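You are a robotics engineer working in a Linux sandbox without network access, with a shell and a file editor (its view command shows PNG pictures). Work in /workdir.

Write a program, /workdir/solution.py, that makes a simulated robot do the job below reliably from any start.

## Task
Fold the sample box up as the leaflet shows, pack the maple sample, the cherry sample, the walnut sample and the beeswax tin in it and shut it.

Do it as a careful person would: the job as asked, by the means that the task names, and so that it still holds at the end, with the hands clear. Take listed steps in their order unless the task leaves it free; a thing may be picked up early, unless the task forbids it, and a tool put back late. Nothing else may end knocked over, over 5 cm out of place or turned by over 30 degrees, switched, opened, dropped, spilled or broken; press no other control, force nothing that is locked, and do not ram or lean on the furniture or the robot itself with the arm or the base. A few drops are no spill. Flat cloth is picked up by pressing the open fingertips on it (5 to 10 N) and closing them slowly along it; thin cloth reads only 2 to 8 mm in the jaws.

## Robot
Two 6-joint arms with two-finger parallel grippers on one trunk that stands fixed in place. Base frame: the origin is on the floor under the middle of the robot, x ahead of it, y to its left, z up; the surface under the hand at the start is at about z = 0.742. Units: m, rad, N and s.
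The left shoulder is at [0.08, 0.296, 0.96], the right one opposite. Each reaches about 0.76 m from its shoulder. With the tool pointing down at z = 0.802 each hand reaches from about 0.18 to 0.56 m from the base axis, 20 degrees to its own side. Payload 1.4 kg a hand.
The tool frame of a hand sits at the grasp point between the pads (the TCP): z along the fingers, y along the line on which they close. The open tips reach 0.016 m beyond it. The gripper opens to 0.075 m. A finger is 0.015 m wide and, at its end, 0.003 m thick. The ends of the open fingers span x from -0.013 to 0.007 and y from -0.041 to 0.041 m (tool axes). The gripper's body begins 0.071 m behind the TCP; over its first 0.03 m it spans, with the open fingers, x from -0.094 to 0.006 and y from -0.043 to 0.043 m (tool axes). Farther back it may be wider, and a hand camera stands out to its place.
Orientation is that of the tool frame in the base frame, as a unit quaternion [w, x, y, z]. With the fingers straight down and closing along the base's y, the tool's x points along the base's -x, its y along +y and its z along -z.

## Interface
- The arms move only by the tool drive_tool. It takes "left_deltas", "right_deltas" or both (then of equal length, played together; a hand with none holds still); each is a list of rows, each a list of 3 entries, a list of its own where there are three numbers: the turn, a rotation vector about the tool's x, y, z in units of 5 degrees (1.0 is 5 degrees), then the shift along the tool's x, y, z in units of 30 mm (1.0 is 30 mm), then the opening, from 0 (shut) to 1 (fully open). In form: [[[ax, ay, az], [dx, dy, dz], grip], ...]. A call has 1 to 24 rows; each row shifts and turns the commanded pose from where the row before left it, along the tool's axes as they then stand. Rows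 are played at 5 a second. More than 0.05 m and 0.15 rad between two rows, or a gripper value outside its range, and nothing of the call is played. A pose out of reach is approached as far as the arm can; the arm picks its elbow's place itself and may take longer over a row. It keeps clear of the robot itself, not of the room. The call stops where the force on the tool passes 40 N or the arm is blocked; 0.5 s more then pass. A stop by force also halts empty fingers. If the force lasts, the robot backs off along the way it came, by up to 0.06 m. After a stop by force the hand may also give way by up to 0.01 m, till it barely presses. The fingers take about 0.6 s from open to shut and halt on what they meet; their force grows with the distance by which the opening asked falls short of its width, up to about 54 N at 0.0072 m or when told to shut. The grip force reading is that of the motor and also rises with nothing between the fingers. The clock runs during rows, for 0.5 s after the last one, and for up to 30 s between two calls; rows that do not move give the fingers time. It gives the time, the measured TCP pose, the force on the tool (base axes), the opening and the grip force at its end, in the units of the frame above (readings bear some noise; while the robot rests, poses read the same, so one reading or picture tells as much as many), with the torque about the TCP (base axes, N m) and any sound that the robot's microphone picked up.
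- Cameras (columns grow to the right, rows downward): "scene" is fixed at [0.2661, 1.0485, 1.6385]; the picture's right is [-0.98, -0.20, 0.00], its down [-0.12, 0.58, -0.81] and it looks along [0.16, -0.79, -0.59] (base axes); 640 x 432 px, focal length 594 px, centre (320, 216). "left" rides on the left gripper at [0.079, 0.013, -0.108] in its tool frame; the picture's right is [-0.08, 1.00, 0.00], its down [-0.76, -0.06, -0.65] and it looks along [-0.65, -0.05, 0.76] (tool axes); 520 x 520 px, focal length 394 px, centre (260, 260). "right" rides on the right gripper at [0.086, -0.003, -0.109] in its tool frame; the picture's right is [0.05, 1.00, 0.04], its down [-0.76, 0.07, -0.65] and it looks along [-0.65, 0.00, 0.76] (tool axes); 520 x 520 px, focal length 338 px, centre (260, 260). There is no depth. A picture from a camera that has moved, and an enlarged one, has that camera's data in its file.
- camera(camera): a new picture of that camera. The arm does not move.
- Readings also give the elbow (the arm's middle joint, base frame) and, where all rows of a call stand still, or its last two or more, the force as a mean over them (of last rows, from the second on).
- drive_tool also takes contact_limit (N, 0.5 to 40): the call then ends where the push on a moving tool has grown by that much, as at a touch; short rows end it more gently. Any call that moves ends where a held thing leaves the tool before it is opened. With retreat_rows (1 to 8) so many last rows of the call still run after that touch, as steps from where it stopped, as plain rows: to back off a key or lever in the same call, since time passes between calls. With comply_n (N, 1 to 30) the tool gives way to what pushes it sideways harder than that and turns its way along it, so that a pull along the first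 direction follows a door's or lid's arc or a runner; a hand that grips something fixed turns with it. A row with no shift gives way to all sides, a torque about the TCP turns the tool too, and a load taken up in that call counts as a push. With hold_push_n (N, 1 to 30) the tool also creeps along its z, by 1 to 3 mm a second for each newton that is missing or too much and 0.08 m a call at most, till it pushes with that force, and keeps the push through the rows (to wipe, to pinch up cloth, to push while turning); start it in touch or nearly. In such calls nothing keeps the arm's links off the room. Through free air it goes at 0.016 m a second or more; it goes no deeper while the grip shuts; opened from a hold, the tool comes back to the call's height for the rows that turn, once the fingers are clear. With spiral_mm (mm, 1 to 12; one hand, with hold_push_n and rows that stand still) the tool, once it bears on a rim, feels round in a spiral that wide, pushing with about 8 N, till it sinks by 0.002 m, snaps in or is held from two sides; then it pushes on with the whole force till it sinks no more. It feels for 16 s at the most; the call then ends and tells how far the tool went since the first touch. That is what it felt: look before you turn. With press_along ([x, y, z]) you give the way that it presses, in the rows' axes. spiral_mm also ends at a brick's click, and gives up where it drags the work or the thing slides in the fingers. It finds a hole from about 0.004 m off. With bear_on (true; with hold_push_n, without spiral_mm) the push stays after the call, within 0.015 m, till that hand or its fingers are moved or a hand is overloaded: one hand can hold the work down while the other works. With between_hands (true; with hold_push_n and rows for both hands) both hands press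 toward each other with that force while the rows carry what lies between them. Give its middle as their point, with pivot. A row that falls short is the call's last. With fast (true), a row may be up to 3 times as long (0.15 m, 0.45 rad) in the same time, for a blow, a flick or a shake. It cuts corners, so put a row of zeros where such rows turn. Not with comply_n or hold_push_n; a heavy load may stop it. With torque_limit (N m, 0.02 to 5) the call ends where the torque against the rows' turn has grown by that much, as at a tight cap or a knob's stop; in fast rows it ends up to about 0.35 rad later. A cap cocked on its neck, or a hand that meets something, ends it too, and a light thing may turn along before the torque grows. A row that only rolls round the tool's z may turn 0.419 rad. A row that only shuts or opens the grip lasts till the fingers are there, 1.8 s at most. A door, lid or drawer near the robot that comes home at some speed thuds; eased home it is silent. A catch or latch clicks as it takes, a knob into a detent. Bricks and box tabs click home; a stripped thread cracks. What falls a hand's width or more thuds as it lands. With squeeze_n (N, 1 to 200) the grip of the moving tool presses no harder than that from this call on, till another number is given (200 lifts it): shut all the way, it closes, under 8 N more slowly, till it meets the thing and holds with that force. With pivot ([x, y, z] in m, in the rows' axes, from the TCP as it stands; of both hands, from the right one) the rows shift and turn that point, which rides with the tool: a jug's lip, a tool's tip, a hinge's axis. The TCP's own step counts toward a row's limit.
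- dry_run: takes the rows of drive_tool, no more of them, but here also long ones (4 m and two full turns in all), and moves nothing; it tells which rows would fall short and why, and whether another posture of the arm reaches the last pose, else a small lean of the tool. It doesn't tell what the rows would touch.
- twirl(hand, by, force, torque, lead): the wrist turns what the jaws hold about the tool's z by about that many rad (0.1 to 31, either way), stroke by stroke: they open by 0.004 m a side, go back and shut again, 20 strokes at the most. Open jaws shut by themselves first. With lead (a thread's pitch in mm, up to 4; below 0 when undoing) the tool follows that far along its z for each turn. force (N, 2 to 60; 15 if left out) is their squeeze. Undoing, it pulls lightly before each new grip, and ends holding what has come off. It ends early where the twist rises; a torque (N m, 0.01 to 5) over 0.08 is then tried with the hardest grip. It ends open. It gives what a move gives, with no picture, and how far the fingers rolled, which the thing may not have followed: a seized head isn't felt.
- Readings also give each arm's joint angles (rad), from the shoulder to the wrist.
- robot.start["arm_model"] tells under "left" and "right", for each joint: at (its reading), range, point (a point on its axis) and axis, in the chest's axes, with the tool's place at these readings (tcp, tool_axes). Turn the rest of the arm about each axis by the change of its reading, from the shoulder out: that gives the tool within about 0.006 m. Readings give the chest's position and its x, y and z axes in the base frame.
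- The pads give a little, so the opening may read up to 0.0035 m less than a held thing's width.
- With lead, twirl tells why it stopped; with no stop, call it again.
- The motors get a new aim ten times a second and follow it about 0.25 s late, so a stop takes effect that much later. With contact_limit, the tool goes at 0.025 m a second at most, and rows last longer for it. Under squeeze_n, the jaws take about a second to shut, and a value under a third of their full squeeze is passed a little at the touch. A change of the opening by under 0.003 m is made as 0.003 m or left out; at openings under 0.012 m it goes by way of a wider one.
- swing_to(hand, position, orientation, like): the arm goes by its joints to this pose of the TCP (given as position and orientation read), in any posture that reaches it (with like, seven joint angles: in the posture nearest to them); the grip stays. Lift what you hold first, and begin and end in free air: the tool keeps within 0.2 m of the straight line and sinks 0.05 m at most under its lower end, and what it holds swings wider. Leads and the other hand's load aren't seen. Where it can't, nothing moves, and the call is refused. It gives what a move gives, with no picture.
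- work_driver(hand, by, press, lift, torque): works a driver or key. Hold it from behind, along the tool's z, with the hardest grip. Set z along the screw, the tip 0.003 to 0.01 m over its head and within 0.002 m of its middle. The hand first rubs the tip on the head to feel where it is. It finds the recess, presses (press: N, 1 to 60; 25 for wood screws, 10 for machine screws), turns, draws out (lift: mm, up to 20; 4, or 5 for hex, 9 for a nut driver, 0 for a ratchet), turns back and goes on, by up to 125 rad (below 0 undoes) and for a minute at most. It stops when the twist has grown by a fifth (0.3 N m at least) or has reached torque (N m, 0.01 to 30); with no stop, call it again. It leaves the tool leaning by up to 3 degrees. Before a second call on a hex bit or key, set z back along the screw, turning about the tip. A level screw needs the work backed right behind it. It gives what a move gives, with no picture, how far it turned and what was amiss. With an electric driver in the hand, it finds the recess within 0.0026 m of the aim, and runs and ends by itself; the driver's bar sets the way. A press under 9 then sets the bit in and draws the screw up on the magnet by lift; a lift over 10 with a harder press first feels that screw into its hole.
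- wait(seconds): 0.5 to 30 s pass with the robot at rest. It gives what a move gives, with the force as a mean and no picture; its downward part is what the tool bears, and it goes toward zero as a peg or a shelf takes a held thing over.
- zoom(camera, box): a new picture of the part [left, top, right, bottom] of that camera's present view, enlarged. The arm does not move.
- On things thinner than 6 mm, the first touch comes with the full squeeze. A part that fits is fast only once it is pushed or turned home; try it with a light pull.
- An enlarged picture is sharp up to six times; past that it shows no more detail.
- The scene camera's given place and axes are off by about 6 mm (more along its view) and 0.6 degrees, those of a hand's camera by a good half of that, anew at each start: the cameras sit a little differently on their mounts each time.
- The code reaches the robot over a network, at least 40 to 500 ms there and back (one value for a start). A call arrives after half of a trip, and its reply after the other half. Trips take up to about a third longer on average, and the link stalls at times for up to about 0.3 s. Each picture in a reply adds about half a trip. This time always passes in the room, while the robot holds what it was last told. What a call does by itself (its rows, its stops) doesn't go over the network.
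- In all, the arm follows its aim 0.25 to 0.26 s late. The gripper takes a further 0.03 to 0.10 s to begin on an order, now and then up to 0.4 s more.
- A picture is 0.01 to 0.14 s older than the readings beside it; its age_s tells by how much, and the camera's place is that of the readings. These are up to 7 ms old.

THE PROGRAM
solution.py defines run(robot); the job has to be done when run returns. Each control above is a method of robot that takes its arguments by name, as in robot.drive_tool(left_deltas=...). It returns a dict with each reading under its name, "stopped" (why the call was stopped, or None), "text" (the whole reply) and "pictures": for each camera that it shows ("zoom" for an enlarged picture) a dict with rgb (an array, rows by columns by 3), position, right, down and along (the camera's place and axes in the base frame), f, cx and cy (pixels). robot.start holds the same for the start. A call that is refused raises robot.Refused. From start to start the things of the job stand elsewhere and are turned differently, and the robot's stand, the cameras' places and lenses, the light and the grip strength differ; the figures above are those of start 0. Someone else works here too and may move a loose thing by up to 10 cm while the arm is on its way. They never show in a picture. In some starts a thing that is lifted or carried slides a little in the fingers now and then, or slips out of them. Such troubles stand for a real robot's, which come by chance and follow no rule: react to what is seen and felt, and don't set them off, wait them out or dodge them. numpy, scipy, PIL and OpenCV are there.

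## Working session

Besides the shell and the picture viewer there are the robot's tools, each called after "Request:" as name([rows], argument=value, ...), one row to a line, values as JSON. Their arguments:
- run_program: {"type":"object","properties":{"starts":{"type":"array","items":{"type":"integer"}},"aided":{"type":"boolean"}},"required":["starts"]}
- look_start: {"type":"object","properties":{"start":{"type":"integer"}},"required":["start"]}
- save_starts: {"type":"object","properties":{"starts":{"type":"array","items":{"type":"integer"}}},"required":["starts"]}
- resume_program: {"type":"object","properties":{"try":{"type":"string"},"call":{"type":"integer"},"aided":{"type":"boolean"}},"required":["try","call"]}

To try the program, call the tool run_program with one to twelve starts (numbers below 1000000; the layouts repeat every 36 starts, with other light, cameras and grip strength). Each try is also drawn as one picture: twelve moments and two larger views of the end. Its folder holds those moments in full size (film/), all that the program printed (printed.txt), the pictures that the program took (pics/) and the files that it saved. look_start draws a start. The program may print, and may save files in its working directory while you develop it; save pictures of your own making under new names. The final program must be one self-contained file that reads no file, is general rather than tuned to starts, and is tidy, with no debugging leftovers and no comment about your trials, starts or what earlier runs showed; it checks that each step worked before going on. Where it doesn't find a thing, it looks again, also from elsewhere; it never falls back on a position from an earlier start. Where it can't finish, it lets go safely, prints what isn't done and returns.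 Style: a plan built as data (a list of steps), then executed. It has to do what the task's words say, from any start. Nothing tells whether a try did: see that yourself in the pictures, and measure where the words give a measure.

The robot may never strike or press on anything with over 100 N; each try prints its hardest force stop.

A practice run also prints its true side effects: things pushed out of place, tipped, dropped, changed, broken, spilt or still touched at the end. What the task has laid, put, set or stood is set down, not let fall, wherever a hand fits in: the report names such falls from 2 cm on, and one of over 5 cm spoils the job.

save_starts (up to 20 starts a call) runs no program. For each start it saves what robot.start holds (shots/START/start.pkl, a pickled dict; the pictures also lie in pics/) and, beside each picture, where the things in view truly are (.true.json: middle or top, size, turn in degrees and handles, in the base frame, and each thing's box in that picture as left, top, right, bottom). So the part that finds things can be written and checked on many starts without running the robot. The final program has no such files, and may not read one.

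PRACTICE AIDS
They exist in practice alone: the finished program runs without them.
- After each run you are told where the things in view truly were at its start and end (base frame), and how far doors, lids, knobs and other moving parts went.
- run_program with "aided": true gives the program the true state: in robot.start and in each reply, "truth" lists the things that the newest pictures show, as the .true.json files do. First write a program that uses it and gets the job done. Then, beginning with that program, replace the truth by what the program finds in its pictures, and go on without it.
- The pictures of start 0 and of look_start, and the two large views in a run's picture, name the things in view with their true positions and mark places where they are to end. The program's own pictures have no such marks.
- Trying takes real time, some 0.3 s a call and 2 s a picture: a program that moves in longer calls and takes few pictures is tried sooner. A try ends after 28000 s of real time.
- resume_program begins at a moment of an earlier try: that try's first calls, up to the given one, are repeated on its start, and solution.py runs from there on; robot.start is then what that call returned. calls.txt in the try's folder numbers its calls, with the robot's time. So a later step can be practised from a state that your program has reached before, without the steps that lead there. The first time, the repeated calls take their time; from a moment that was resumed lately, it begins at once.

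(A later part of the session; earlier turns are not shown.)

```bash
cd /workdir && for d in runs/13[012]_start* runs/128_start*; do echo "== $d"; grep -E "^ +(shut [0-9]|rocked|off |pressed [0-9])" $d/printed.txt | head -12 | sed -E 's/ +/ /g; s/(lfe|ls|rfe|rs)=[0-9.]+ //g' | cut -c1-110; done | head -230
```

```text
== runs/130_start62
== runs/130_start69
 shut 0 [ -0.1 -75.9 6.4] g8.5 gf 50.9 [-0.1 -0.1 -0.4] fw=89.8 iw=106.7 wt=73.6
 rocked 0 [ -1. -75.9 7.4] g8.5 gf 51.0 [ 0.1 0. -18.5] fw=89.8 iw=106.7 wt=73.6
 rocked 3 [ -1.2 -76.4 7.2] g8.9 gf 51.6 [ 0. -0.4 -18.3] fw=90.5 iw=104.6 wt=75.8
 rocked 6 [ -1.1 -76.3 7.1] g8.9 gf 51.1 [ -0.1 -1. -18.1] fw=90.5 iw=103.3 wt=77.1
 rocked 9 [ -1.2 -76.2 7. ] g9.6 gf 50.8 [ -0.2 -1.6 -18. ] fw=90.5 iw=101.9 wt=78.5
 rocked 12 [ -1.5 -76.5 6.4] g11.5 gf 50.9 [ -0.5 -1.9 -17.7] fw=90.6 iw=100.7 wt=79.7
 off [ 0.1 -74.9 70.6] g30.3 gf 0.1 [ 0.1 -0. 0.5] fw=89.5 iw=99.1 wt=80
 pressed 2 [ 0.1 -73.8 103.7] g0.0 gf 37.5 [ 0. -0.2 0.2] fw=89.5 iw=86.4 wt=92.8
== runs/130_start70
 shut 0 [ 1.6 -77.8 4.8] g8.5 gf 44.2 [ 0.2 -0.2 0.9] fw=89.9 iw=108.7 wt=71.5
 rocked 0 [ 0.5 -78.3 5. ] g8.5 gf 44.7 [ 0.2 -0. -18. ] fw=89.9 iw=108.5 wt=71.7
 rocked 3 [ 1. -77.6 4.8] g8.5 gf 44.2 [ 0.3 -0.6 -17.6] fw=90.4 iw=106.4 wt=73.9
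 rocked 6 [ 1.1 -77.8 4.4] g9.2 gf 47.6 [ 0.1 -1. -17.4] fw=90.5 iw=104.1 wt=76.3
 rocked 9 [ 1.2 -77.6 4.4] g9.7 gf 50.9 [ -0.1 -1.7 -17.3] fw=90.5 iw=102.9 wt=77.5
 rocked 12 [ 1.1 -77.4 4.3] g11.2 gf 56.7 [ -0.2 -2.1 -17. ] fw=90.6 iw=101.1 wt=79.3
 rocked 15 [ 0.7 -77.9 4.1] g13.0 gf 56.9 [ -0.4 -2.4 -16.6] fw=90.6 iw=100.2 wt=80.3
 off [ 3.3 -79.8 66.8] g29.8 gf 0.0 [0.4 0.1 1.8] fw=89.5 iw=98.9 wt=80.2
 pressed 2 [ 2.4 -77.4 102.3] g0.0 gf 43.8 [ 0.2 -0. 1.1] fw=89.5 iw=94.2 wt=85
== runs/130_start71
 shut 0 [ -1.3 -76.5 3.2] g8.6 gf 39.4 [ 0.2 -0.1 1.3] fw=90 iw=110.2 wt=69.9
 rocked 0 [ -2.8 -77. 4.8] g8.6 gf 39.6 [ 0.2 0.1 -18.8] fw=90 iw=110.1 wt=70
 rocked 3 [ -2.5 -76.7 4.4] g8.7 gf 40.7 [ 0.1 -0.5 -18.5] fw=90.4 iw=108.1 wt=72.2
 rocked 6 [ -2.7 -76.6 4.2] g9.1 gf 43.7 [ -0. -0.9 -18.4] fw=90.5 iw=105.6 wt=74.7
 rocked 9 [ -3.1 -76. 4.1] g9.9 gf 46.5 [ -0. -1.8 -18.1] fw=90.5 iw=104.3 wt=76
 rocked 12 [ -3.5 -76.5 3.8] g11.6 gf 53.4 [ -0.3 -2. -18. ] fw=90.6 iw=102.8 wt=77.6
 off [ -0.4 -77.4 67.2] g29.6 gf 0.2 [-0.1 -0. 0.4] fw=89.6 iw=100.9 wt=78.1
 pressed 2 [ 0.7 -76.8 102.9] g0.0 gf 41.2 [-0. -0.1 0.4] fw=89.5 iw=98 wt=81.1
== runs/131_start62
 shut 0 [ -3.7 -76.5 1.3] g8.7 gf 33.6 [ 0.1 -0.3 1.7] fw=90 iw=110.1 wt=70
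 rocked 0 [ -5.4 -76.5 3. ] g8.7 gf 33.9 [ 0.2 0.1 -18.9] fw=90 iw=110 wt=70.1
 rocked 3 [ -5.3 -76. 3. ] g8.7 gf 34.5 [ -0.1 -0.6 -19.2] fw=90.4 iw=109.6 wt=70.5
 rocked 6 [ -5.3 -76.1 3.4] g8.7 gf 53.9 [ -0.2 -1.1 -19.7] fw=90.4 iw=109.5 wt=70.6
 rocked 9 [ -5.5 -75.9 3.4] g9.3 gf 53.7 [ -0.2 -1.9 -19.7] fw=90.5 iw=109.5 wt=70.6
 rocked 12 [ -6. -76. 3.3] g9.9 gf 54.2 [ -0.2 -2.6 -19.7] fw=90.6 iw=109.4 wt=70.7
 rocked 15 [ -5.8 -76.7 3.6] g12.2 gf 54.0 [ -0.6 -2.7 -19.7] fw=90.6 iw=109.9 wt=70.2
 off [ -4.9 -78.7 64.1] g30.2 gf 0.1 [ 0.1 -0.1 0.6] fw=89.7 iw=107.6 wt=69.8
 pressed 0 [ -2. -78.2 101.4] g0.0 gf 39.7 [-0.2 0.1 0.6] fw=89.7 iw=107.2 wt=69.9
 pressed 0 [ -1.9 -80.8 101.3] g0.0 gf 39.8 [-0.1 0.1 0.6] fw=89.7 iw=107 wt=69.9
 pressed 0 [ -2.6 -76. 101. ] g0.0 gf 39.7 [0. 0.1 0.9] fw=89.6 iw=106.7 wt=69.9
 shut 0 [ -4.9 -78. 1.4] g8.7 gf 30.9 [0.2 0.2 1.6] fw=90 iw=109.9 wt=70.2
== runs/131_start73
 shut 0 [ -0.5 -76.4 4.6] g8.4 gf 58.8 [ 0.4 -0.4 2.4] fw=89.9 iw=109.6 wt=70.5
 rocked 0 [ -0.2 -75.2 3.6] g8.4 gf 59.2 [ -0.3 -0.2 -17.4] fw=89.9 iw=109.4 wt=70.8
 rocked 3 [ 0.4 -74.5 3.5] g8.6 gf 59.1 [ -0.3 -0.9 -17.1] fw=90.4 iw=108 wt=72.2
 rocked 6 [ 0.6 -74.6 3.5] g9.0 gf 58.9 [ -0.7 -1.3 -16.9] fw=90.5 iw=106.2 wt=74.1
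 rocked 9 [ 0.8 -74.4 3.2] g9.7 gf 59.0 [ -0.4 -2.2 -15.9] fw=90.5 iw=104.6 wt=75.8
 rocked 12 [ 0.7 -74.5 2.9] g11.2 gf 58.6 [ -0.7 -2.4 -15.3] fw=90.6 iw=101.9 wt=78.5
 rocked 15 [ 0.2 -74.4 4.8] g13.0 gf 58.8 [ -1.2 -2.4 -16. ] fw=90.6 iw=100.1 wt=80.3
 off [ -1.6 -78.7 68.7] g30.1 gf 0.1 [-0.1 0.2 0.4] fw=89.5 iw=99.4 wt=79.6
 pressed 2 [ 3.8 -74.9 101.4] g0.0 gf 0.0 [-0.5 -0.3 0.7] fw=89.5 iw=98.8 wt=80.3
== runs/131_start74
 shut 0 [ 0.7 -76.8 6.6] g8.4 gf 42.1 [0.4 0.1 0.5] fw=90 iw=108 wt=72.2
 rocked 0 [ -0.6 -77.7 7.5] g8.4 gf 42.8 [ 0.2 -0.1 -18.1] fw=90 iw=107.6 wt=72.6
 rocked 3 [ -0.2 -77.3 6.9] g8.8 gf 44.7 [ -0.1 -0.4 -17.9] fw=90.5 iw=105.8 wt=74.5
 rocked 6 [ -0.1 -77.2 6.9] g9.5 gf 46.9 [ -0.2 -1.1 -17.5] fw=90.5 iw=104.2 wt=76.2
 rocked 9 [ 0.1 -77.5 6.9] g10.5 gf 52.7 [ -0.4 -1.6 -17.1] fw=90.6 iw=102.2 wt=78.2
 rocked 12 [ 0.4 -78. 6.6] g12.3 gf 53.2 [ -0.5 -1.8 -16.5] fw=90.6 iw=100.4 wt=80.1
 off [ 3.6 -76.6 70.1] g29.7 gf 0.0 [0.1 0.1 0.8] fw=89.5 iw=99.1 wt=79.9
 pressed 2 [ 3.7 -76. 102.2] g0.0 gf 40.9 [ 0.2 -0.1 1.1] fw=89.4 iw=88.4 wt=90.8
== runs/131_start75
 shut 0 [ -1.8 -76.1 2.6] g8.4 gf 44.3 [ 0.2 -0.5 1.4] fw=90 iw=109.9 wt=70.2
 rocked 0 [ -3.3 -76.1 2.3] g8.4 gf 44.6 [ 0.1 0. -18. ] fw=90 iw=109.8 wt=70.4
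 rocked 3 [ -3. -75.9 2.4] g8.4 gf 44.3 [ 0.1 -0.4 -17.9] fw=90.3 iw=107.6 wt=72.7
 rocked 6 [ -2.9 -75.5 2.3] g9.0 gf 46.8 [ -0.1 -1. -18.2] fw=90.5 iw=107.2 wt=73
 rocked 9 [ -2.7 -75.1 2.4] g9.3 gf 49.9 [ -0.1 -1.8 -18.4] fw=90.5 iw=107.2 wt=73
 rocked 12 [ -2.7 -74.9 2.6] g10.2 gf 53.4 [ -0.2 -2.5 -18.7] fw=90.6 iw=107.1 wt=73.1
 rocked 15 [ -3.2 -74.6 4.3] g11.7 gf 60.2 [ -0.5 -2.7 -19.4] fw=90.6 iw=107 wt=73.1
 off [ -0.8 -78.1 66.2] g29.7 gf 0.0 [0. 0.1 0.4] fw=89.6 iw=101.7 wt=77.3
 pressed 2 [ -0. -77.4 101.7] g0.0 gf 45.8 [0.1 0. 0.9] fw=89.5 iw=98.5 wt=80.5
== runs/131_start76
 shut 0 [ -3.1 -75.3 10.9] g8.4 gf 44.7 [-0.4 0.3 -2.5] fw=90 iw=109.8 wt=70.3
 rocked 0 [ -4.6 -75.3 11.4] g8.4 gf 44.8 [ -0.2 0.1 -18.3] fw=90 iw=109.7 wt=70.4
 rocked 3 [ -4.6 -75.8 11.4] g8.7 gf 46.4 [ -0.3 -0.4 -18.3] fw=90.5 iw=107.8 wt=72.4
 rocked 6 [ -4.4 -75.3 11.2] g9.5 gf 49.7 [ -0.5 -0.9 -17.9] fw=90.5 iw=105.7 wt=74.6
 rocked 9 [ -4.2 -75.7 11. ] g10.6 gf 55.1 [ -0.6 -1.3 -17.6] fw=90.5 iw=103.2 wt=77.2
 rocked 12 [ -4.2 -76.4 10.7] g12.2 gf 55.1 [ -0.8 -1.5 -17.1] fw=90.6 iw=100.5 wt=80
 off [ -4.5 -72.9 77.8] g30.4 gf 0.2 [-0.3 0.4 -1.2] fw=89.5 iw=99.3 wt=79.8
 pressed 2 [ -0.9 -73.7 107.2] g0.0 gf 37.5 [-0.5 0.1 -1.8] fw=89.4 iw=92.9 wt=86.3
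== runs/131_start77
 shut 0 [ 0.9 -77.6 2.1] g8.4 gf 57.3 [ 0. -0.1 1.9] fw=90 iw=109.9 wt=70.2
 rocked 0 [ -0.6 -78.3 3.1] g8.4 gf 57.4 [ 0.2 0.2 -18.6] fw=90 iw=109.9 wt=70.3
 rocked 3 [ -0.3 -77.9 2.8] g8.6 gf 56.9 [ 0.3 -0.6 -18.1] fw=90.3 iw=108.4 wt=71.9
 rocked 6 [ -0.5 -77.7 2.8] g8.9 gf 56.6 [ 0.2 -1.1 -18.5] fw=90.5 iw=107.2 wt=73
 rocked 9 [ -0.9 -77.8 3. ] g9.5 gf 57.7 [ 0.2 -1.8 -18.7] fw=90.6 iw=107.1 wt=73.1
 rocked 12 [ -1.2 -78. 2.9] g10.6 gf 57.5 [ 0.2 -2.4 -18.8] fw=90.6 iw=107.1 wt=73.1
 rocked 15 [ -1.2 -78. 3.1] g12.5 gf 57.1 [ -0. -2.7 -18.8] fw=90.6 iw=107 wt=73.2
 off [ 1.6 -77.9 66. ] g30.2 gf 0.0 [-0. -0. 0.5] fw=89.6 iw=101.7 wt=77.3
 pressed 2 [ 0.5 -76.2 102. ] g0.0 gf 40.6 [-0. -0.2 0.8] fw=89.4 iw=92 wt=87.2
== runs/131_start78
 shut 0 [ -1.4 -75.5 7.1] g8.6 gf 29.1 [-0. 0.2 0.5] fw=90 iw=110.7 wt=69.4
 rocked 0 [ -1.6 -75.9 7.1] g8.6 gf 29.4 [ -0.4 0.1 -18.3] fw=90 iw=110 wt=70.1
 rocked 3 [ -2. -77.3 7.2] g9.1 gf 54.0 [ -0.5 -0.1 -18.1] fw=90.5 iw=107.4 wt=72.8
 rocked 6 [ -1.2 -77.1 6.8] g9.6 gf 54.2 [ -0.4 -1. -17.3] fw=90.5 iw=106 wt=74.3
 rocked 9 [ -1.4 -77.3 6.6] g11.0 gf 54.3 [ -0.2 -1.4 -16.4] fw=90.6 iw=102.6 wt=77.9
 rocked 12 [ -1.6 -78. 6.4] g13.0 gf 53.8 [ -0.3 -1.5 -15.7] fw=90.6 iw=99.8 wt=80.7
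 off [ -0.7 -73.3 72.9] g30.0 gf 0.0 [-0.4 0.2 -0.7] fw=89.5 iw=98.6 wt=80.5
 pressed 2 [ 1.3 -72.5 105. ] g0.0 gf 41.5 [-0.6 -0. -0.8] fw=89.4 iw=88.1 wt=91.1
== runs/131_start79
 shut 0 [ 0.2 -75.2 1.9] g8.4 gf 54.8 [-0. -0.7 1.9] fw=90 iw=109.9 wt=70.3
 rocked 0 [ -0.6 -75.3 1.9] g8.4 gf 55.1 [ 0.1 0. -18. ] fw=90 iw=109.9 wt=70.3
 rocked 3 [ -0.6 -74.7 1.7] g8.4 gf 54.9 [ 0.1 -0.6 -17.8] fw=90.3 iw=108 wt=72.2
 rocked 6 [ -0.4 -74. 1.9] g8.7 gf 55.1 [ -0.1 -1.1 -18.2] fw=90.5 iw=107.8 wt=72.4
 rocked 9 [ -0.1 -74. 2.1] g9.1 gf 54.6 [ -0.2 -1.9 -18.4] fw=90.5 iw=107.7 wt=72.5
 rocked 12 [ -0.2 -73.6 2.1] g10.1 gf 55.2 [ -0.2 -2.6 -18.4] fw=90.6 iw=107.7 wt=72.5
 rocked 15 [ -0.8 -74. 2.6] g12.0 gf 55.5 [ -0.5 -2.8 -18.6] fw=90.6 iw=107.7 wt=72.5
 off [ 2.7 -75.2 65.8] g30.2 gf 0.1 [-0.1 0.1 0.6] fw=89.6 iw=102.3 wt=76.7
 pressed 2 [ -1.3 -76.6 103.7] g0.0 gf 39.8 [-0. 0.3 -0.1] fw=89.5 iw=98.6 wt=80.5
== runs/132_start80
 shut 0 [ -0.3 -74.8 1.8] g8.4 gf 58.0 [-0. -0.3 1.9] fw=90 iw=110.3 wt=69.8
 rocked 0 [ -1.6 -74.9 1.2] g8.4 gf 58.0 [ 0. 0. -17.9] fw=90 iw=110.1 wt=70.1
 rocked 3 [ -1.6 -74.4 1.2] g8.4 gf 58.4 [ -0.2 -0.7 -18. ] fw=90.4 iw=109.8 wt=70.3
 rocked 6 [ -1.2 -74.3 1.4] g8.8 gf 57.7 [ -0.3 -1.3 -18.2] fw=90.5 iw=109.9 wt=70.2
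 rocked 9 [ -1.1 -73.9 1.5] g9.2 gf 58.1 [ -0.4 -2. -18.3] fw=90.5 iw=109.8 wt=70.2
 rocked 12 [ -1. -73.7 2. ] g10.1 gf 58.2 [ -0.6 -2.6 -18.7] fw=90.6 iw=109.9 wt=70.2
 rocked 15 [ -1.2 -74.3 1.9] g12.0 gf 57.7 [ -0.8 -2.8 -18.3] fw=90.6 iw=109.7 wt=70.4
 off [ -0. -76. 63.7] g29.6 gf 0.1 [ 0.1 -0.1 1.3] fw=52.2 iw=62.9 wt=54.2
 pressed 0 [ 0.8 -76. 100.8] g0.0 gf 44.5 [ 0. -0. 1.4] fw=51.3 iw=64.6 wt=55.6
 pressed 0 [ 0.9 -79.8 101.3] g0.0 gf 44.4 [ 0.1 -0.1 1.2] fw=50 iw=64.6 wt=55.6
 pressed 0 [ 1.5 -71.8 101.5] g0.0 gf 44.7 [-0. -0.3 1.4] fw=49.9 iw=64.7 wt=55.6
 shut 0 [ 1. -76. 1.7] g8.6 gf 24.5 [ 0.2 -0.1 2.4] fw=90 iw=110.5 wt=69.5
== runs/132_start81
 shut 0 [ -1.1 -77.3 1.8] g8.4 gf 57.0 [-0. -0.1 1.8] fw=90 iw=109.9 wt=70.3
 rocked 0 [ -2.4 -77.3 2.1] g8.4 gf 56.8 [ 0.2 -0. -18.1] fw=90 iw=109.9 wt=70.2
 rocked 3 [ -2. -76.3 2.3] g8.4 gf 57.2 [ 0.2 -0.6 -17.9] fw=90.3 iw=107.8 wt=72.4
 rocked 6 [ -2.1 -76.3 2.4] g8.7 gf 56.7 [ 0. -1.2 -18.2] fw=90.5 iw=107.1 wt=73.1
 rocked 9 [ -1.9 -75.9 2.2] g9.1 gf 56.9 [ -0.1 -1.9 -18.2] fw=90.5 iw=107 wt=73.2
 rocked 12 [ -2.4 -75.8 2.3] g10.3 gf 57.0 [ -0.2 -2.6 -18.2] fw=90.6 iw=106.9 wt=73.3
 rocked 15 [ -3.3 -76.2 2.7] g12.5 gf 57.1 [ -0.5 -2.7 -18.4] fw=90.6 iw=106.9 wt=73.2
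 off [ 0.5 -76.5 65.9] g30.0 gf 0.0 [ 0. -0.2 0.6] fw=89.6 iw=102.2 wt=76.8
 pressed 2 [ -0.7 -75.2 101.3] g0.0 gf 41.5 [-0. -0.4 1.1] fw=89.4 iw=91.6 wt=87.6
== runs/132_start82
 shut 0 [ 1.1 -76.9 7.5] g8.6 gf 34.7 [-0.1 -0.1 -0.9] fw=90 iw=110.4 wt=69.7
 rocked 0 [ -0.3 -78.3 8.1] g8.6 gf 34.7 [ 0.2 0.2 -18.4] fw=90 iw=110 wt=70.1
 rocked 3 [ -0. -78.2 7.8] g8.8 gf 35.3 [ 0.2 -0.2 -18.2] fw=90.4 iw=107.5 wt=72.8
 rocked 6 [ 0.1 -78.2 7.7] g9.2 gf 38.4 [ 0.2 -0.7 -18.1] fw=90.5 iw=105.2 wt=75.1
 rocked 9 [ 0.1 -78. 7.5] g10.0 gf 41.6 [ 0.1 -1.5 -18.1] fw=90.5 iw=104 wt=76.4
 rocked 12 [ -0.1 -78.3 7.1] g12.0 gf 52.1 [ 0. -1.7 -17.8] fw=90.5 iw=100.7 wt=79.7
 off [ 3.8 -77. 73.1] g29.8 gf 0.0 [-0.1 0.2 -0.1] fw=89.5 iw=99.5 wt=79.5
 pressed 2 [ 1.2 -74.4 104.3] g0.0 gf 40.0 [-0.3 -0. -0.1] fw=89.4 iw=88.7 wt=90.5
== runs/132_start83
 shut 0 [ 0.4 -76.5 4.4] g8.9 gf 20.7 [-0.1 0.2 0.6] fw=90 iw=110.4 wt=69.6
 rocked 0 [ -0.9 -76.8 4.9] g8.9 gf 20.6 [ 0.2 0.2 -18.2] fw=90 iw=109 wt=71.2
 rocked 3 [ -1. -77.3 4.6] g8.9 gf 52.9 [ 0.2 -0.2 -18. ] fw=90.5 iw=105.2 wt=75.2
 rocked 6 [ -0.7 -77.1 4.3] g9.2 gf 53.1 [ 0.2 -1. -18.1] fw=90.5 iw=104 wt=76.4
 rocked 9 [ -0.4 -76.7 4.2] g10.2 gf 53.1 [ 0. -1.8 -18.4] fw=90.6 iw=103.1 wt=77.2
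 rocked 12 [ -0.5 -77.3 3.9] g12.5 gf 52.3 [ -0.1 -1.8 -18.1] fw=90.6 iw=100.7 wt=79.7
 off [ 3.3 -75.7 68.8] g29.7 gf 0.0 [-0.1 -0. 0.5] fw=89.5 iw=99.5 wt=79.6
 pressed 2 [ 2.3 -76.3 103.9] g0.0 gf 41.2 [-0.1 -0.1 -0.1] fw=89.4 iw=89.9 wt=89.3
== runs/132_start84
 shut 0 [ -2.3 -75.5 4.8] g8.5 gf 45.4 [ 0.5 -0.3 1.8] fw=90 iw=109.9 wt=70.3
 rocked 0 [ -3.4 -76.1 6.2] g8.5 gf 44.5 [ -0. 0.1 -18.8] fw=90 iw=109.7 wt=70.5
 rocked 3 [ -3.4 -76.2 6.2] g8.7 gf 45.4 [ -0. -0.4 -18.4] fw=90.4 iw=107.3 wt=72.9
 rocked 6 [ -3.2 -76.1 6. ] g9.2 gf 49.0 [ -0.1 -0.9 -18. ] fw=90.5 iw=105.3 wt=75
 rocked 9 [ -3.2 -76.2 5.8] g9.9 gf 52.5 [ -0.3 -1.7 -17.7] fw=90.5 iw=104 wt=76.4
 rocked 12 [ -3. -76.9 5.4] g12.3 gf 56.5 [ -0.7 -1.7 -17.5] fw=90.6 iw=100.2 wt=80.3
 off [ -2.7 -75.4 66.1] g30.1 gf 0.1 [ 0.3 -0.1 2. ] fw=89.5 iw=99 wt=80.1
 pressed 2 [ 2. -76.7 102. ] g0.0 gf 43.0 [ 0.3 -0.2 1.2] fw=89.4 iw=90.3 wt=88.9
== runs/132_start85
 shut 0 [ -2.6 -77. 2.7] g8.4 gf 39.3 [0.2 0.4 2.2] fw=90 iw=109.5 wt=70.7
 rocked 0 [ -3. -76.2 5.3] g8.4 gf 39.6 [ -0.2 -0.1 -19.5] fw=90 iw=109.4 wt=70.8
 rocked 3 [ -3.2 -77.1 5. ] g8.8 gf 40.8 [ -0.6 -0.6 -19.3] fw=90.5 iw=107.5 wt=72.8
 rocked 6 [ -3.3 -77.3 4.8] g9.5 gf 44.7 [ -0.7 -1.2 -18.4] fw=90.5 iw=105.7 wt=74.6
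 rocked 9 [ -3.2 -78. 4.8] g10.5 gf 50.6 [ -1. -1.7 -17.8] fw=90.6 iw=104.8 wt=75.5
 rocked 12 [ -2.8 -78.5 4.5] g11.5 gf 58.0 [ -1.2 -2.1 -17. ] fw=90.6 iw=104.4 wt=76
 off [ -2.1 -77.3 67.5] g30.1 gf 0.1 [0.1 0.2 0.1] fw=89.6 iw=102.1 wt=76.9
 pressed 2 [ -0.2 -74.9 102.6] g0.0 gf 46.1 [-0.3 -0.1 0.4] fw=89.4 iw=90.4 wt=88.8
== runs/132_start86
 shut 0 [ 0.5 -76.3 9.7] g8.8 gf 32.1 [-0.5 -0.2 -2.5] fw=90 iw=110 wt=70.1
 rocked 0 [ -1. -77.9 10.1] g8.8 gf 32.3 [ 0.2 0.2 -18.4] fw=90 iw=109.8 wt=70.3
 rocked 3 [ -0.2 -77.2 9.7] g8.8 gf 32.3 [ 0.1 -0.2 -18. ] fw=90.4 iw=106.9 wt=73.3
 rocked 6 [ -0.5 -77. 9.5] g9.0 gf 54.6 [ 0. -0.6 -18.1] fw=90.5 iw=104.6 wt=75.7
 rocked 9 [ -0.3 -76.4 9.6] g9.5 gf 54.8 [ 0. -1.5 -18.2] fw=90.5 iw=103.7 wt=76.7
 rocked 12 [ -0.2 -76.7 9.4] g11.0 gf 55.2 [ -0.3 -1.8 -18.4] fw=90.5 iw=101.9 wt=78.5
 rocked 15 [ -0.7 -77.4 8.9] g13.0 gf 54.8 [ -0.6 -1.9 -18. ] fw=90.6 iw=99.6 wt=80.9
 off [ 0.3 -77.9 72. ] g29.7 gf 0.0 [ 0.1 -0.1 1. ] fw=89.5 iw=99.5 wt=79.6
 pressed 2 [ -1.1 -77.5 101.1] g0.0 gf 42.7 [0.2 0.1 1.2] fw=89.5 iw=98.5 wt=80.6
== runs/132_start87
 shut 0 [ 2.4 -77.8 3.8] g8.4 gf 37.5 [-0.2 -0. 0.9] fw=90 iw=110.9 wt=69.2
 rocked 0 [ 1.2 -77.2 2.7] g8.4 gf 37.7 [ 0.1 -0.1 -17.4] fw=90 iw=110.7 wt=69.4
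 rocked 3 [ 1.5 -77.2 2.8] g8.8 gf 38.8 [ 0. -0.5 -17.6] fw=90.4 iw=108.5 wt=71.7
 rocked 6 [ 1.7 -77. 2.4] g9.2 gf 42.1 [ 0.1 -1.1 -17.4] fw=90.5 iw=106.4 wt=73.9
 rocked 9 [ 2.2 -76.7 2.5] g10.0 gf 44.9 [ -0.1 -1.8 -17.8] fw=90.5 iw=105.3 wt=75
 rocked 12 [ 2.2 -76.9 2.2] g11.6 gf 55.2 [ -0.3 -2.1 -17.6] fw=90.6 iw=103.3 wt=77.1
 off [ 3.4 -77.9 67.7] g30.0 gf 0.0 [-0. 0. 0.5] fw=89.6 iw=101.7 wt=77.3
 pressed 2 [ 0.5 -75.4 103.4] g0.0 gf 44.8 [-0.3 0. 0.1] fw=89.4 iw=89.7 wt=89.5
== runs/132_start88
 shut 0 [ 1.5 -76.6 3.5] g8.3 gf 57.6 [ 0.2 -0.1 2.1] fw=90 iw=109.6 wt=70.6
 rocked 0 [ 1.1 -76.5 4.4] g8.3 gf 58.3 [ -0.1 -0.1 -18.4] fw=90 iw=109.5 wt=70.7
 rocked 3 [ 1.1 -76.2 4.2] g8.5 gf 58.1 [ -0. -0.8 -17.8] fw=90.4 iw=108.2 wt=72
 rocked 6 [ 1.5 -76.3 4. ] g9.0 gf 58.1 [ -0.3 -1.2 -17.6] fw=90.5 iw=106.1 wt=74.2
 rocked 9 [ 1.8 -76.1 4.1] g9.7 gf 58.3 [ -0.4 -2. -17. ] fw=90.6 iw=104.9 wt=75.4
 rocked 12 [ 2.2 -77. 3.8] g11.5 gf 57.4 [ -0.9 -2. -16.8] fw=90.6 iw=103.5 wt=76.9
 off [ 2. -75.5 67.1] g30.2 gf 0.0 [ 0.1 -0.2 0.8] fw=89.6 iw=101.7 wt=77.3
 pressed 2 [ -0.3 -74.1 102.9] g0.0 gf 41.2 [-0.1 -0.4 0.5] fw=89.4 iw=90 wt=89.2
== runs/132_start89
 shut 0 [ 1. -76. 8.2] g8.4 gf 49.0 [-0.2 -0.1 -1.3] fw=89.9 iw=107.5 wt=72.7
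 rocked 0 [ -0.3 -76.8 7.7] g8.4 gf 49.2 [ 0.1 0.1 -17.9] fw=89.9 iw=107.5 wt=72.7
 rocked 3 [ 0.1 -76.2 7.3] g8.6 gf 49.4 [ 0.2 -0.4 -17.5] fw=90.4 iw=105.5 wt=74.8
 rocked 6 [ 0.3 -75.8 7.1] g9.2 gf 52.1 [ 0.1 -0.9 -17.5] fw=90.5 iw=103.6 wt=76.8
 rocked 9 [ 0.6 -75.6 7.4] g9.7 gf 55.4 [ -0. -1.7 -17.9] fw=90.5 iw=102.7 wt=77.7
 rocked 12 [ 0.9 -75.7 7. ] g11.1 gf 58.5 [ -0.3 -2. -17.8] fw=90.5 iw=101 wt=79.5
 off [ 3.1 -77.4 72.7] g30.0 gf 0.1 [-0.4 0.2 0. ] fw=89.5 iw=99.7 wt=79.3
 pressed 2 [ 1. -75.8 104.4] g0.0 gf 42.8 [-0.3 0.3 -0.3] fw=89.5 iw=98.7 wt=80.4
== runs/132_start90
 shut 0 [ -0.3 -75.1 6.3] g8.5 gf 45.2 [-0.2 -0.5 -0.5] fw=89.8 iw=105.6 wt=74.7
 rocked 0 [ -1.7 -75.2 5. ] g8.5 gf 44.8 [ 0.1 -0. -17.5] fw=89.8 iw=105.3 wt=75
 rocked 3 [ -1.3 -74.9 4.9] g8.5 gf 44.8 [ 0.2 -0.5 -17.3] fw=90.3 iw=103.4 wt=77.1
 rocked 6 [ -0.8 -74.7 4.8] g9.0 gf 46.9 [ -0.1 -0.8 -17.5] fw=90.5 iw=101.3 wt=79.2
 rocked 9 [ -0.6 -74.1 4.8] g9.5 gf 49.3 [ -0.2 -1.6 -17.8] fw=90.5 iw=100.5 wt=80
 off [ -0.6 -76. 70.7] g30.5 gf 0.0 [0. 0. 0.] fw=89.5 iw=99.2 wt=79.9
 pressed 2 [ -1. -77.7 104.2] g0.0 gf 34.1 [-0. 0.4 -0.3] fw=89.5 iw=99.2 wt=79.9
== runs/132_start91
 shut 0 [ 1.9 -75.2 7.5] g8.4 gf 58.1 [-0.1 0.1 -0.3] fw=89.9 iw=109.1 wt=71.1
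 rocked 0 [ 1.1 -75.8 7.2] g8.4 gf 57.6 [ 0.1 0. -17.7] fw=90 iw=108.9 wt=71.3
 rocked 3 [ 0.8 -75.9 7.2] g8.6 gf 58.1 [ 0.2 -0.6 -17.5] fw=90.5 iw=107.4 wt=72.8
 rocked 6 [ 1.4 -75.7 7. ] g9.4 gf 58.2 [ 0.1 -1.1 -17.4] fw=90.5 iw=105.2 wt=75.1
 rocked 9 [ 1.4 -75.6 7. ] g10.4 gf 57.8 [ 0. -1.7 -17.3] fw=90.6 iw=103.5 wt=76.9
 rocked 12 [ 1.8 -75.9 6.4] g12.4 gf 58.6 [ -0.2 -1.8 -16.8] fw=90.6 iw=100 wt=80.6
 off [ 5.2 -74.8 73.4] g30.0 gf 0.1 [-0.2 -0. -0.6] fw=89.5 iw=98.9 wt=80.2
 pressed 2 [ 3.3 -73.3 105.9] g0.0 gf 44.1 [-0.6 -0. -1.1] fw=89.4 iw=92 wt=87.2
== runs/128_start60
 shut 0 [ -0.5 -76.1 2.1] g8.4 gf 59.9 [-0.1 -0.4 1.4] fw=89.9 iw=107.1 wt=73.2
 rocked 0 [ -1.8 -75.6 2.5] g8.4 gf 59.8 [ 0.1 0.1 -18.2] fw=89.9 iw=106.9 wt=73.4
 rocked 3 [ -2.3 -75.8 2.3] g8.4 gf 60.2 [ 0.1 -0.3 -18.2] fw=90.4 iw=105.3 wt=75
 rocked 6 [ -1.7 -75.8 2.3] g8.9 gf 60.0 [ 0.1 -1. -18.5] fw=90.5 iw=103.9 wt=76.5
 rocked 9 [ -1.8 -75.5 2.3] g9.4 gf 60.1 [ -0.1 -1.7 -19.2] fw=90.5 iw=103.8 wt=76.6
 rocked 12 [ -2.1 -75.6 2.4] g10.1 gf 59.5 [ -0. -2.4 -19.5] fw=90.6 iw=104.1 wt=76.2
 rocked 15 [ -2.5 -75.4 3.7] g12.0 gf 60.3 [ -0.2 -2.6 -20. ] fw=90.6 iw=104.1 wt=76.2
```

```bash
cd /workdir && sed -n '/def rolling/,/def curl/p' src/fold.py
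```

```text
    def rolling(self, R, angles, gap):
        """The goal for the leading finger that holds the front wall, its top and the inner wall at these angles."""
        carton, depth, total = self.carton, 0.019, sum(angles)
        frames, inward = carton.frames(dict(zip(ROLLED, angles))), carton.way(0, 1, 0)
        T = frames["inner wall"]
        contact = apply(T, (0, -0.1873 + depth * np.interp(total, (100, 120), (0, 1)), -CARD / 2))
        tip = contact - np.interp(total, (100, 120), (1, 0)) * (min(depth, contact[2] - self.table) * EZ + 0.27 * depth * inward) - 0.003 * inward
        force = np.interp(angles[0], (15, 60), (3.8, 2.6)) * inward + np.interp(angles[0], (0, 30, 85), (1, 0, -1.5)) * EZ
        point = TIP + np.sign(R[:, 1] @ inward) * gap / 2 * EY
        return Goal(tip_at(R, tip + corner_drop(R), point), force, point, gap)

    def straddling(self, R, lidward, up, push=0.0, press=0.0, gap=0.066):
        """The goal for the inner finger of a hand whose jaws close across the front wall."""
        carton = self.carton
        tip = TIP + np.sign(R[:, 1] @ carton.way(0, 1, 0)) * gap / 2 * EY
        return Goal(tip_at(R, carton.at(0, lidward, up) + corner_drop(R), tip), carton.way(0, push, -press), tip, gap)

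    def roll_front(self, holds):
        """Folds the front wall up, rolls it over the ears and locks its tabs in their slots."""
        hand, carton, crease = self.hand("front"), self.carton, Crease(self.carton, "wall top")
        braced = ("near side", "far side", "near front ear", "far front ear")
        if carton.locked:
            return
        options = [Option(cost, [crease.above(R), *(self.rolling(R, angles, 0.045).pose
                                                    for angles in ((0, 15, 0), (45, 40, 5), (90, 60, 10), (90, 90, 80)))], R)
                   for cost, R in crease.straddles()]
        self.free_hands()
        option = self.hold(other_hand(hand), holds, self.feasible(hand, options, 0.066, but=ROLLED))
        R, start = option.detail, vec(*(carton.angles[name] for name in ROLLED))
        self.travel(hand, option.postures[0])
        self.recheck(hand)
        self.unsure = dict(zip(ROLLED, ((10, 91), (10, 95), (5, 105))))
        (self.gather if start.sum() > 125 else self.curl)(hand, R, start)
        carton.angles.update(zip(ROLLED, (50, 55, 64)))
        self.clinch(hand, R)
        self.seat_tabs(hand, R)
        carton.angles.update(zip((*ROLLED, *braced), (89.5, 83, 96.5, *[90] * 4)))
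        carton.locked, self.unsure = {*ROLLED, *braced}, {}
        self.watch(hand)

    def curl(self, hand, R, start):
```

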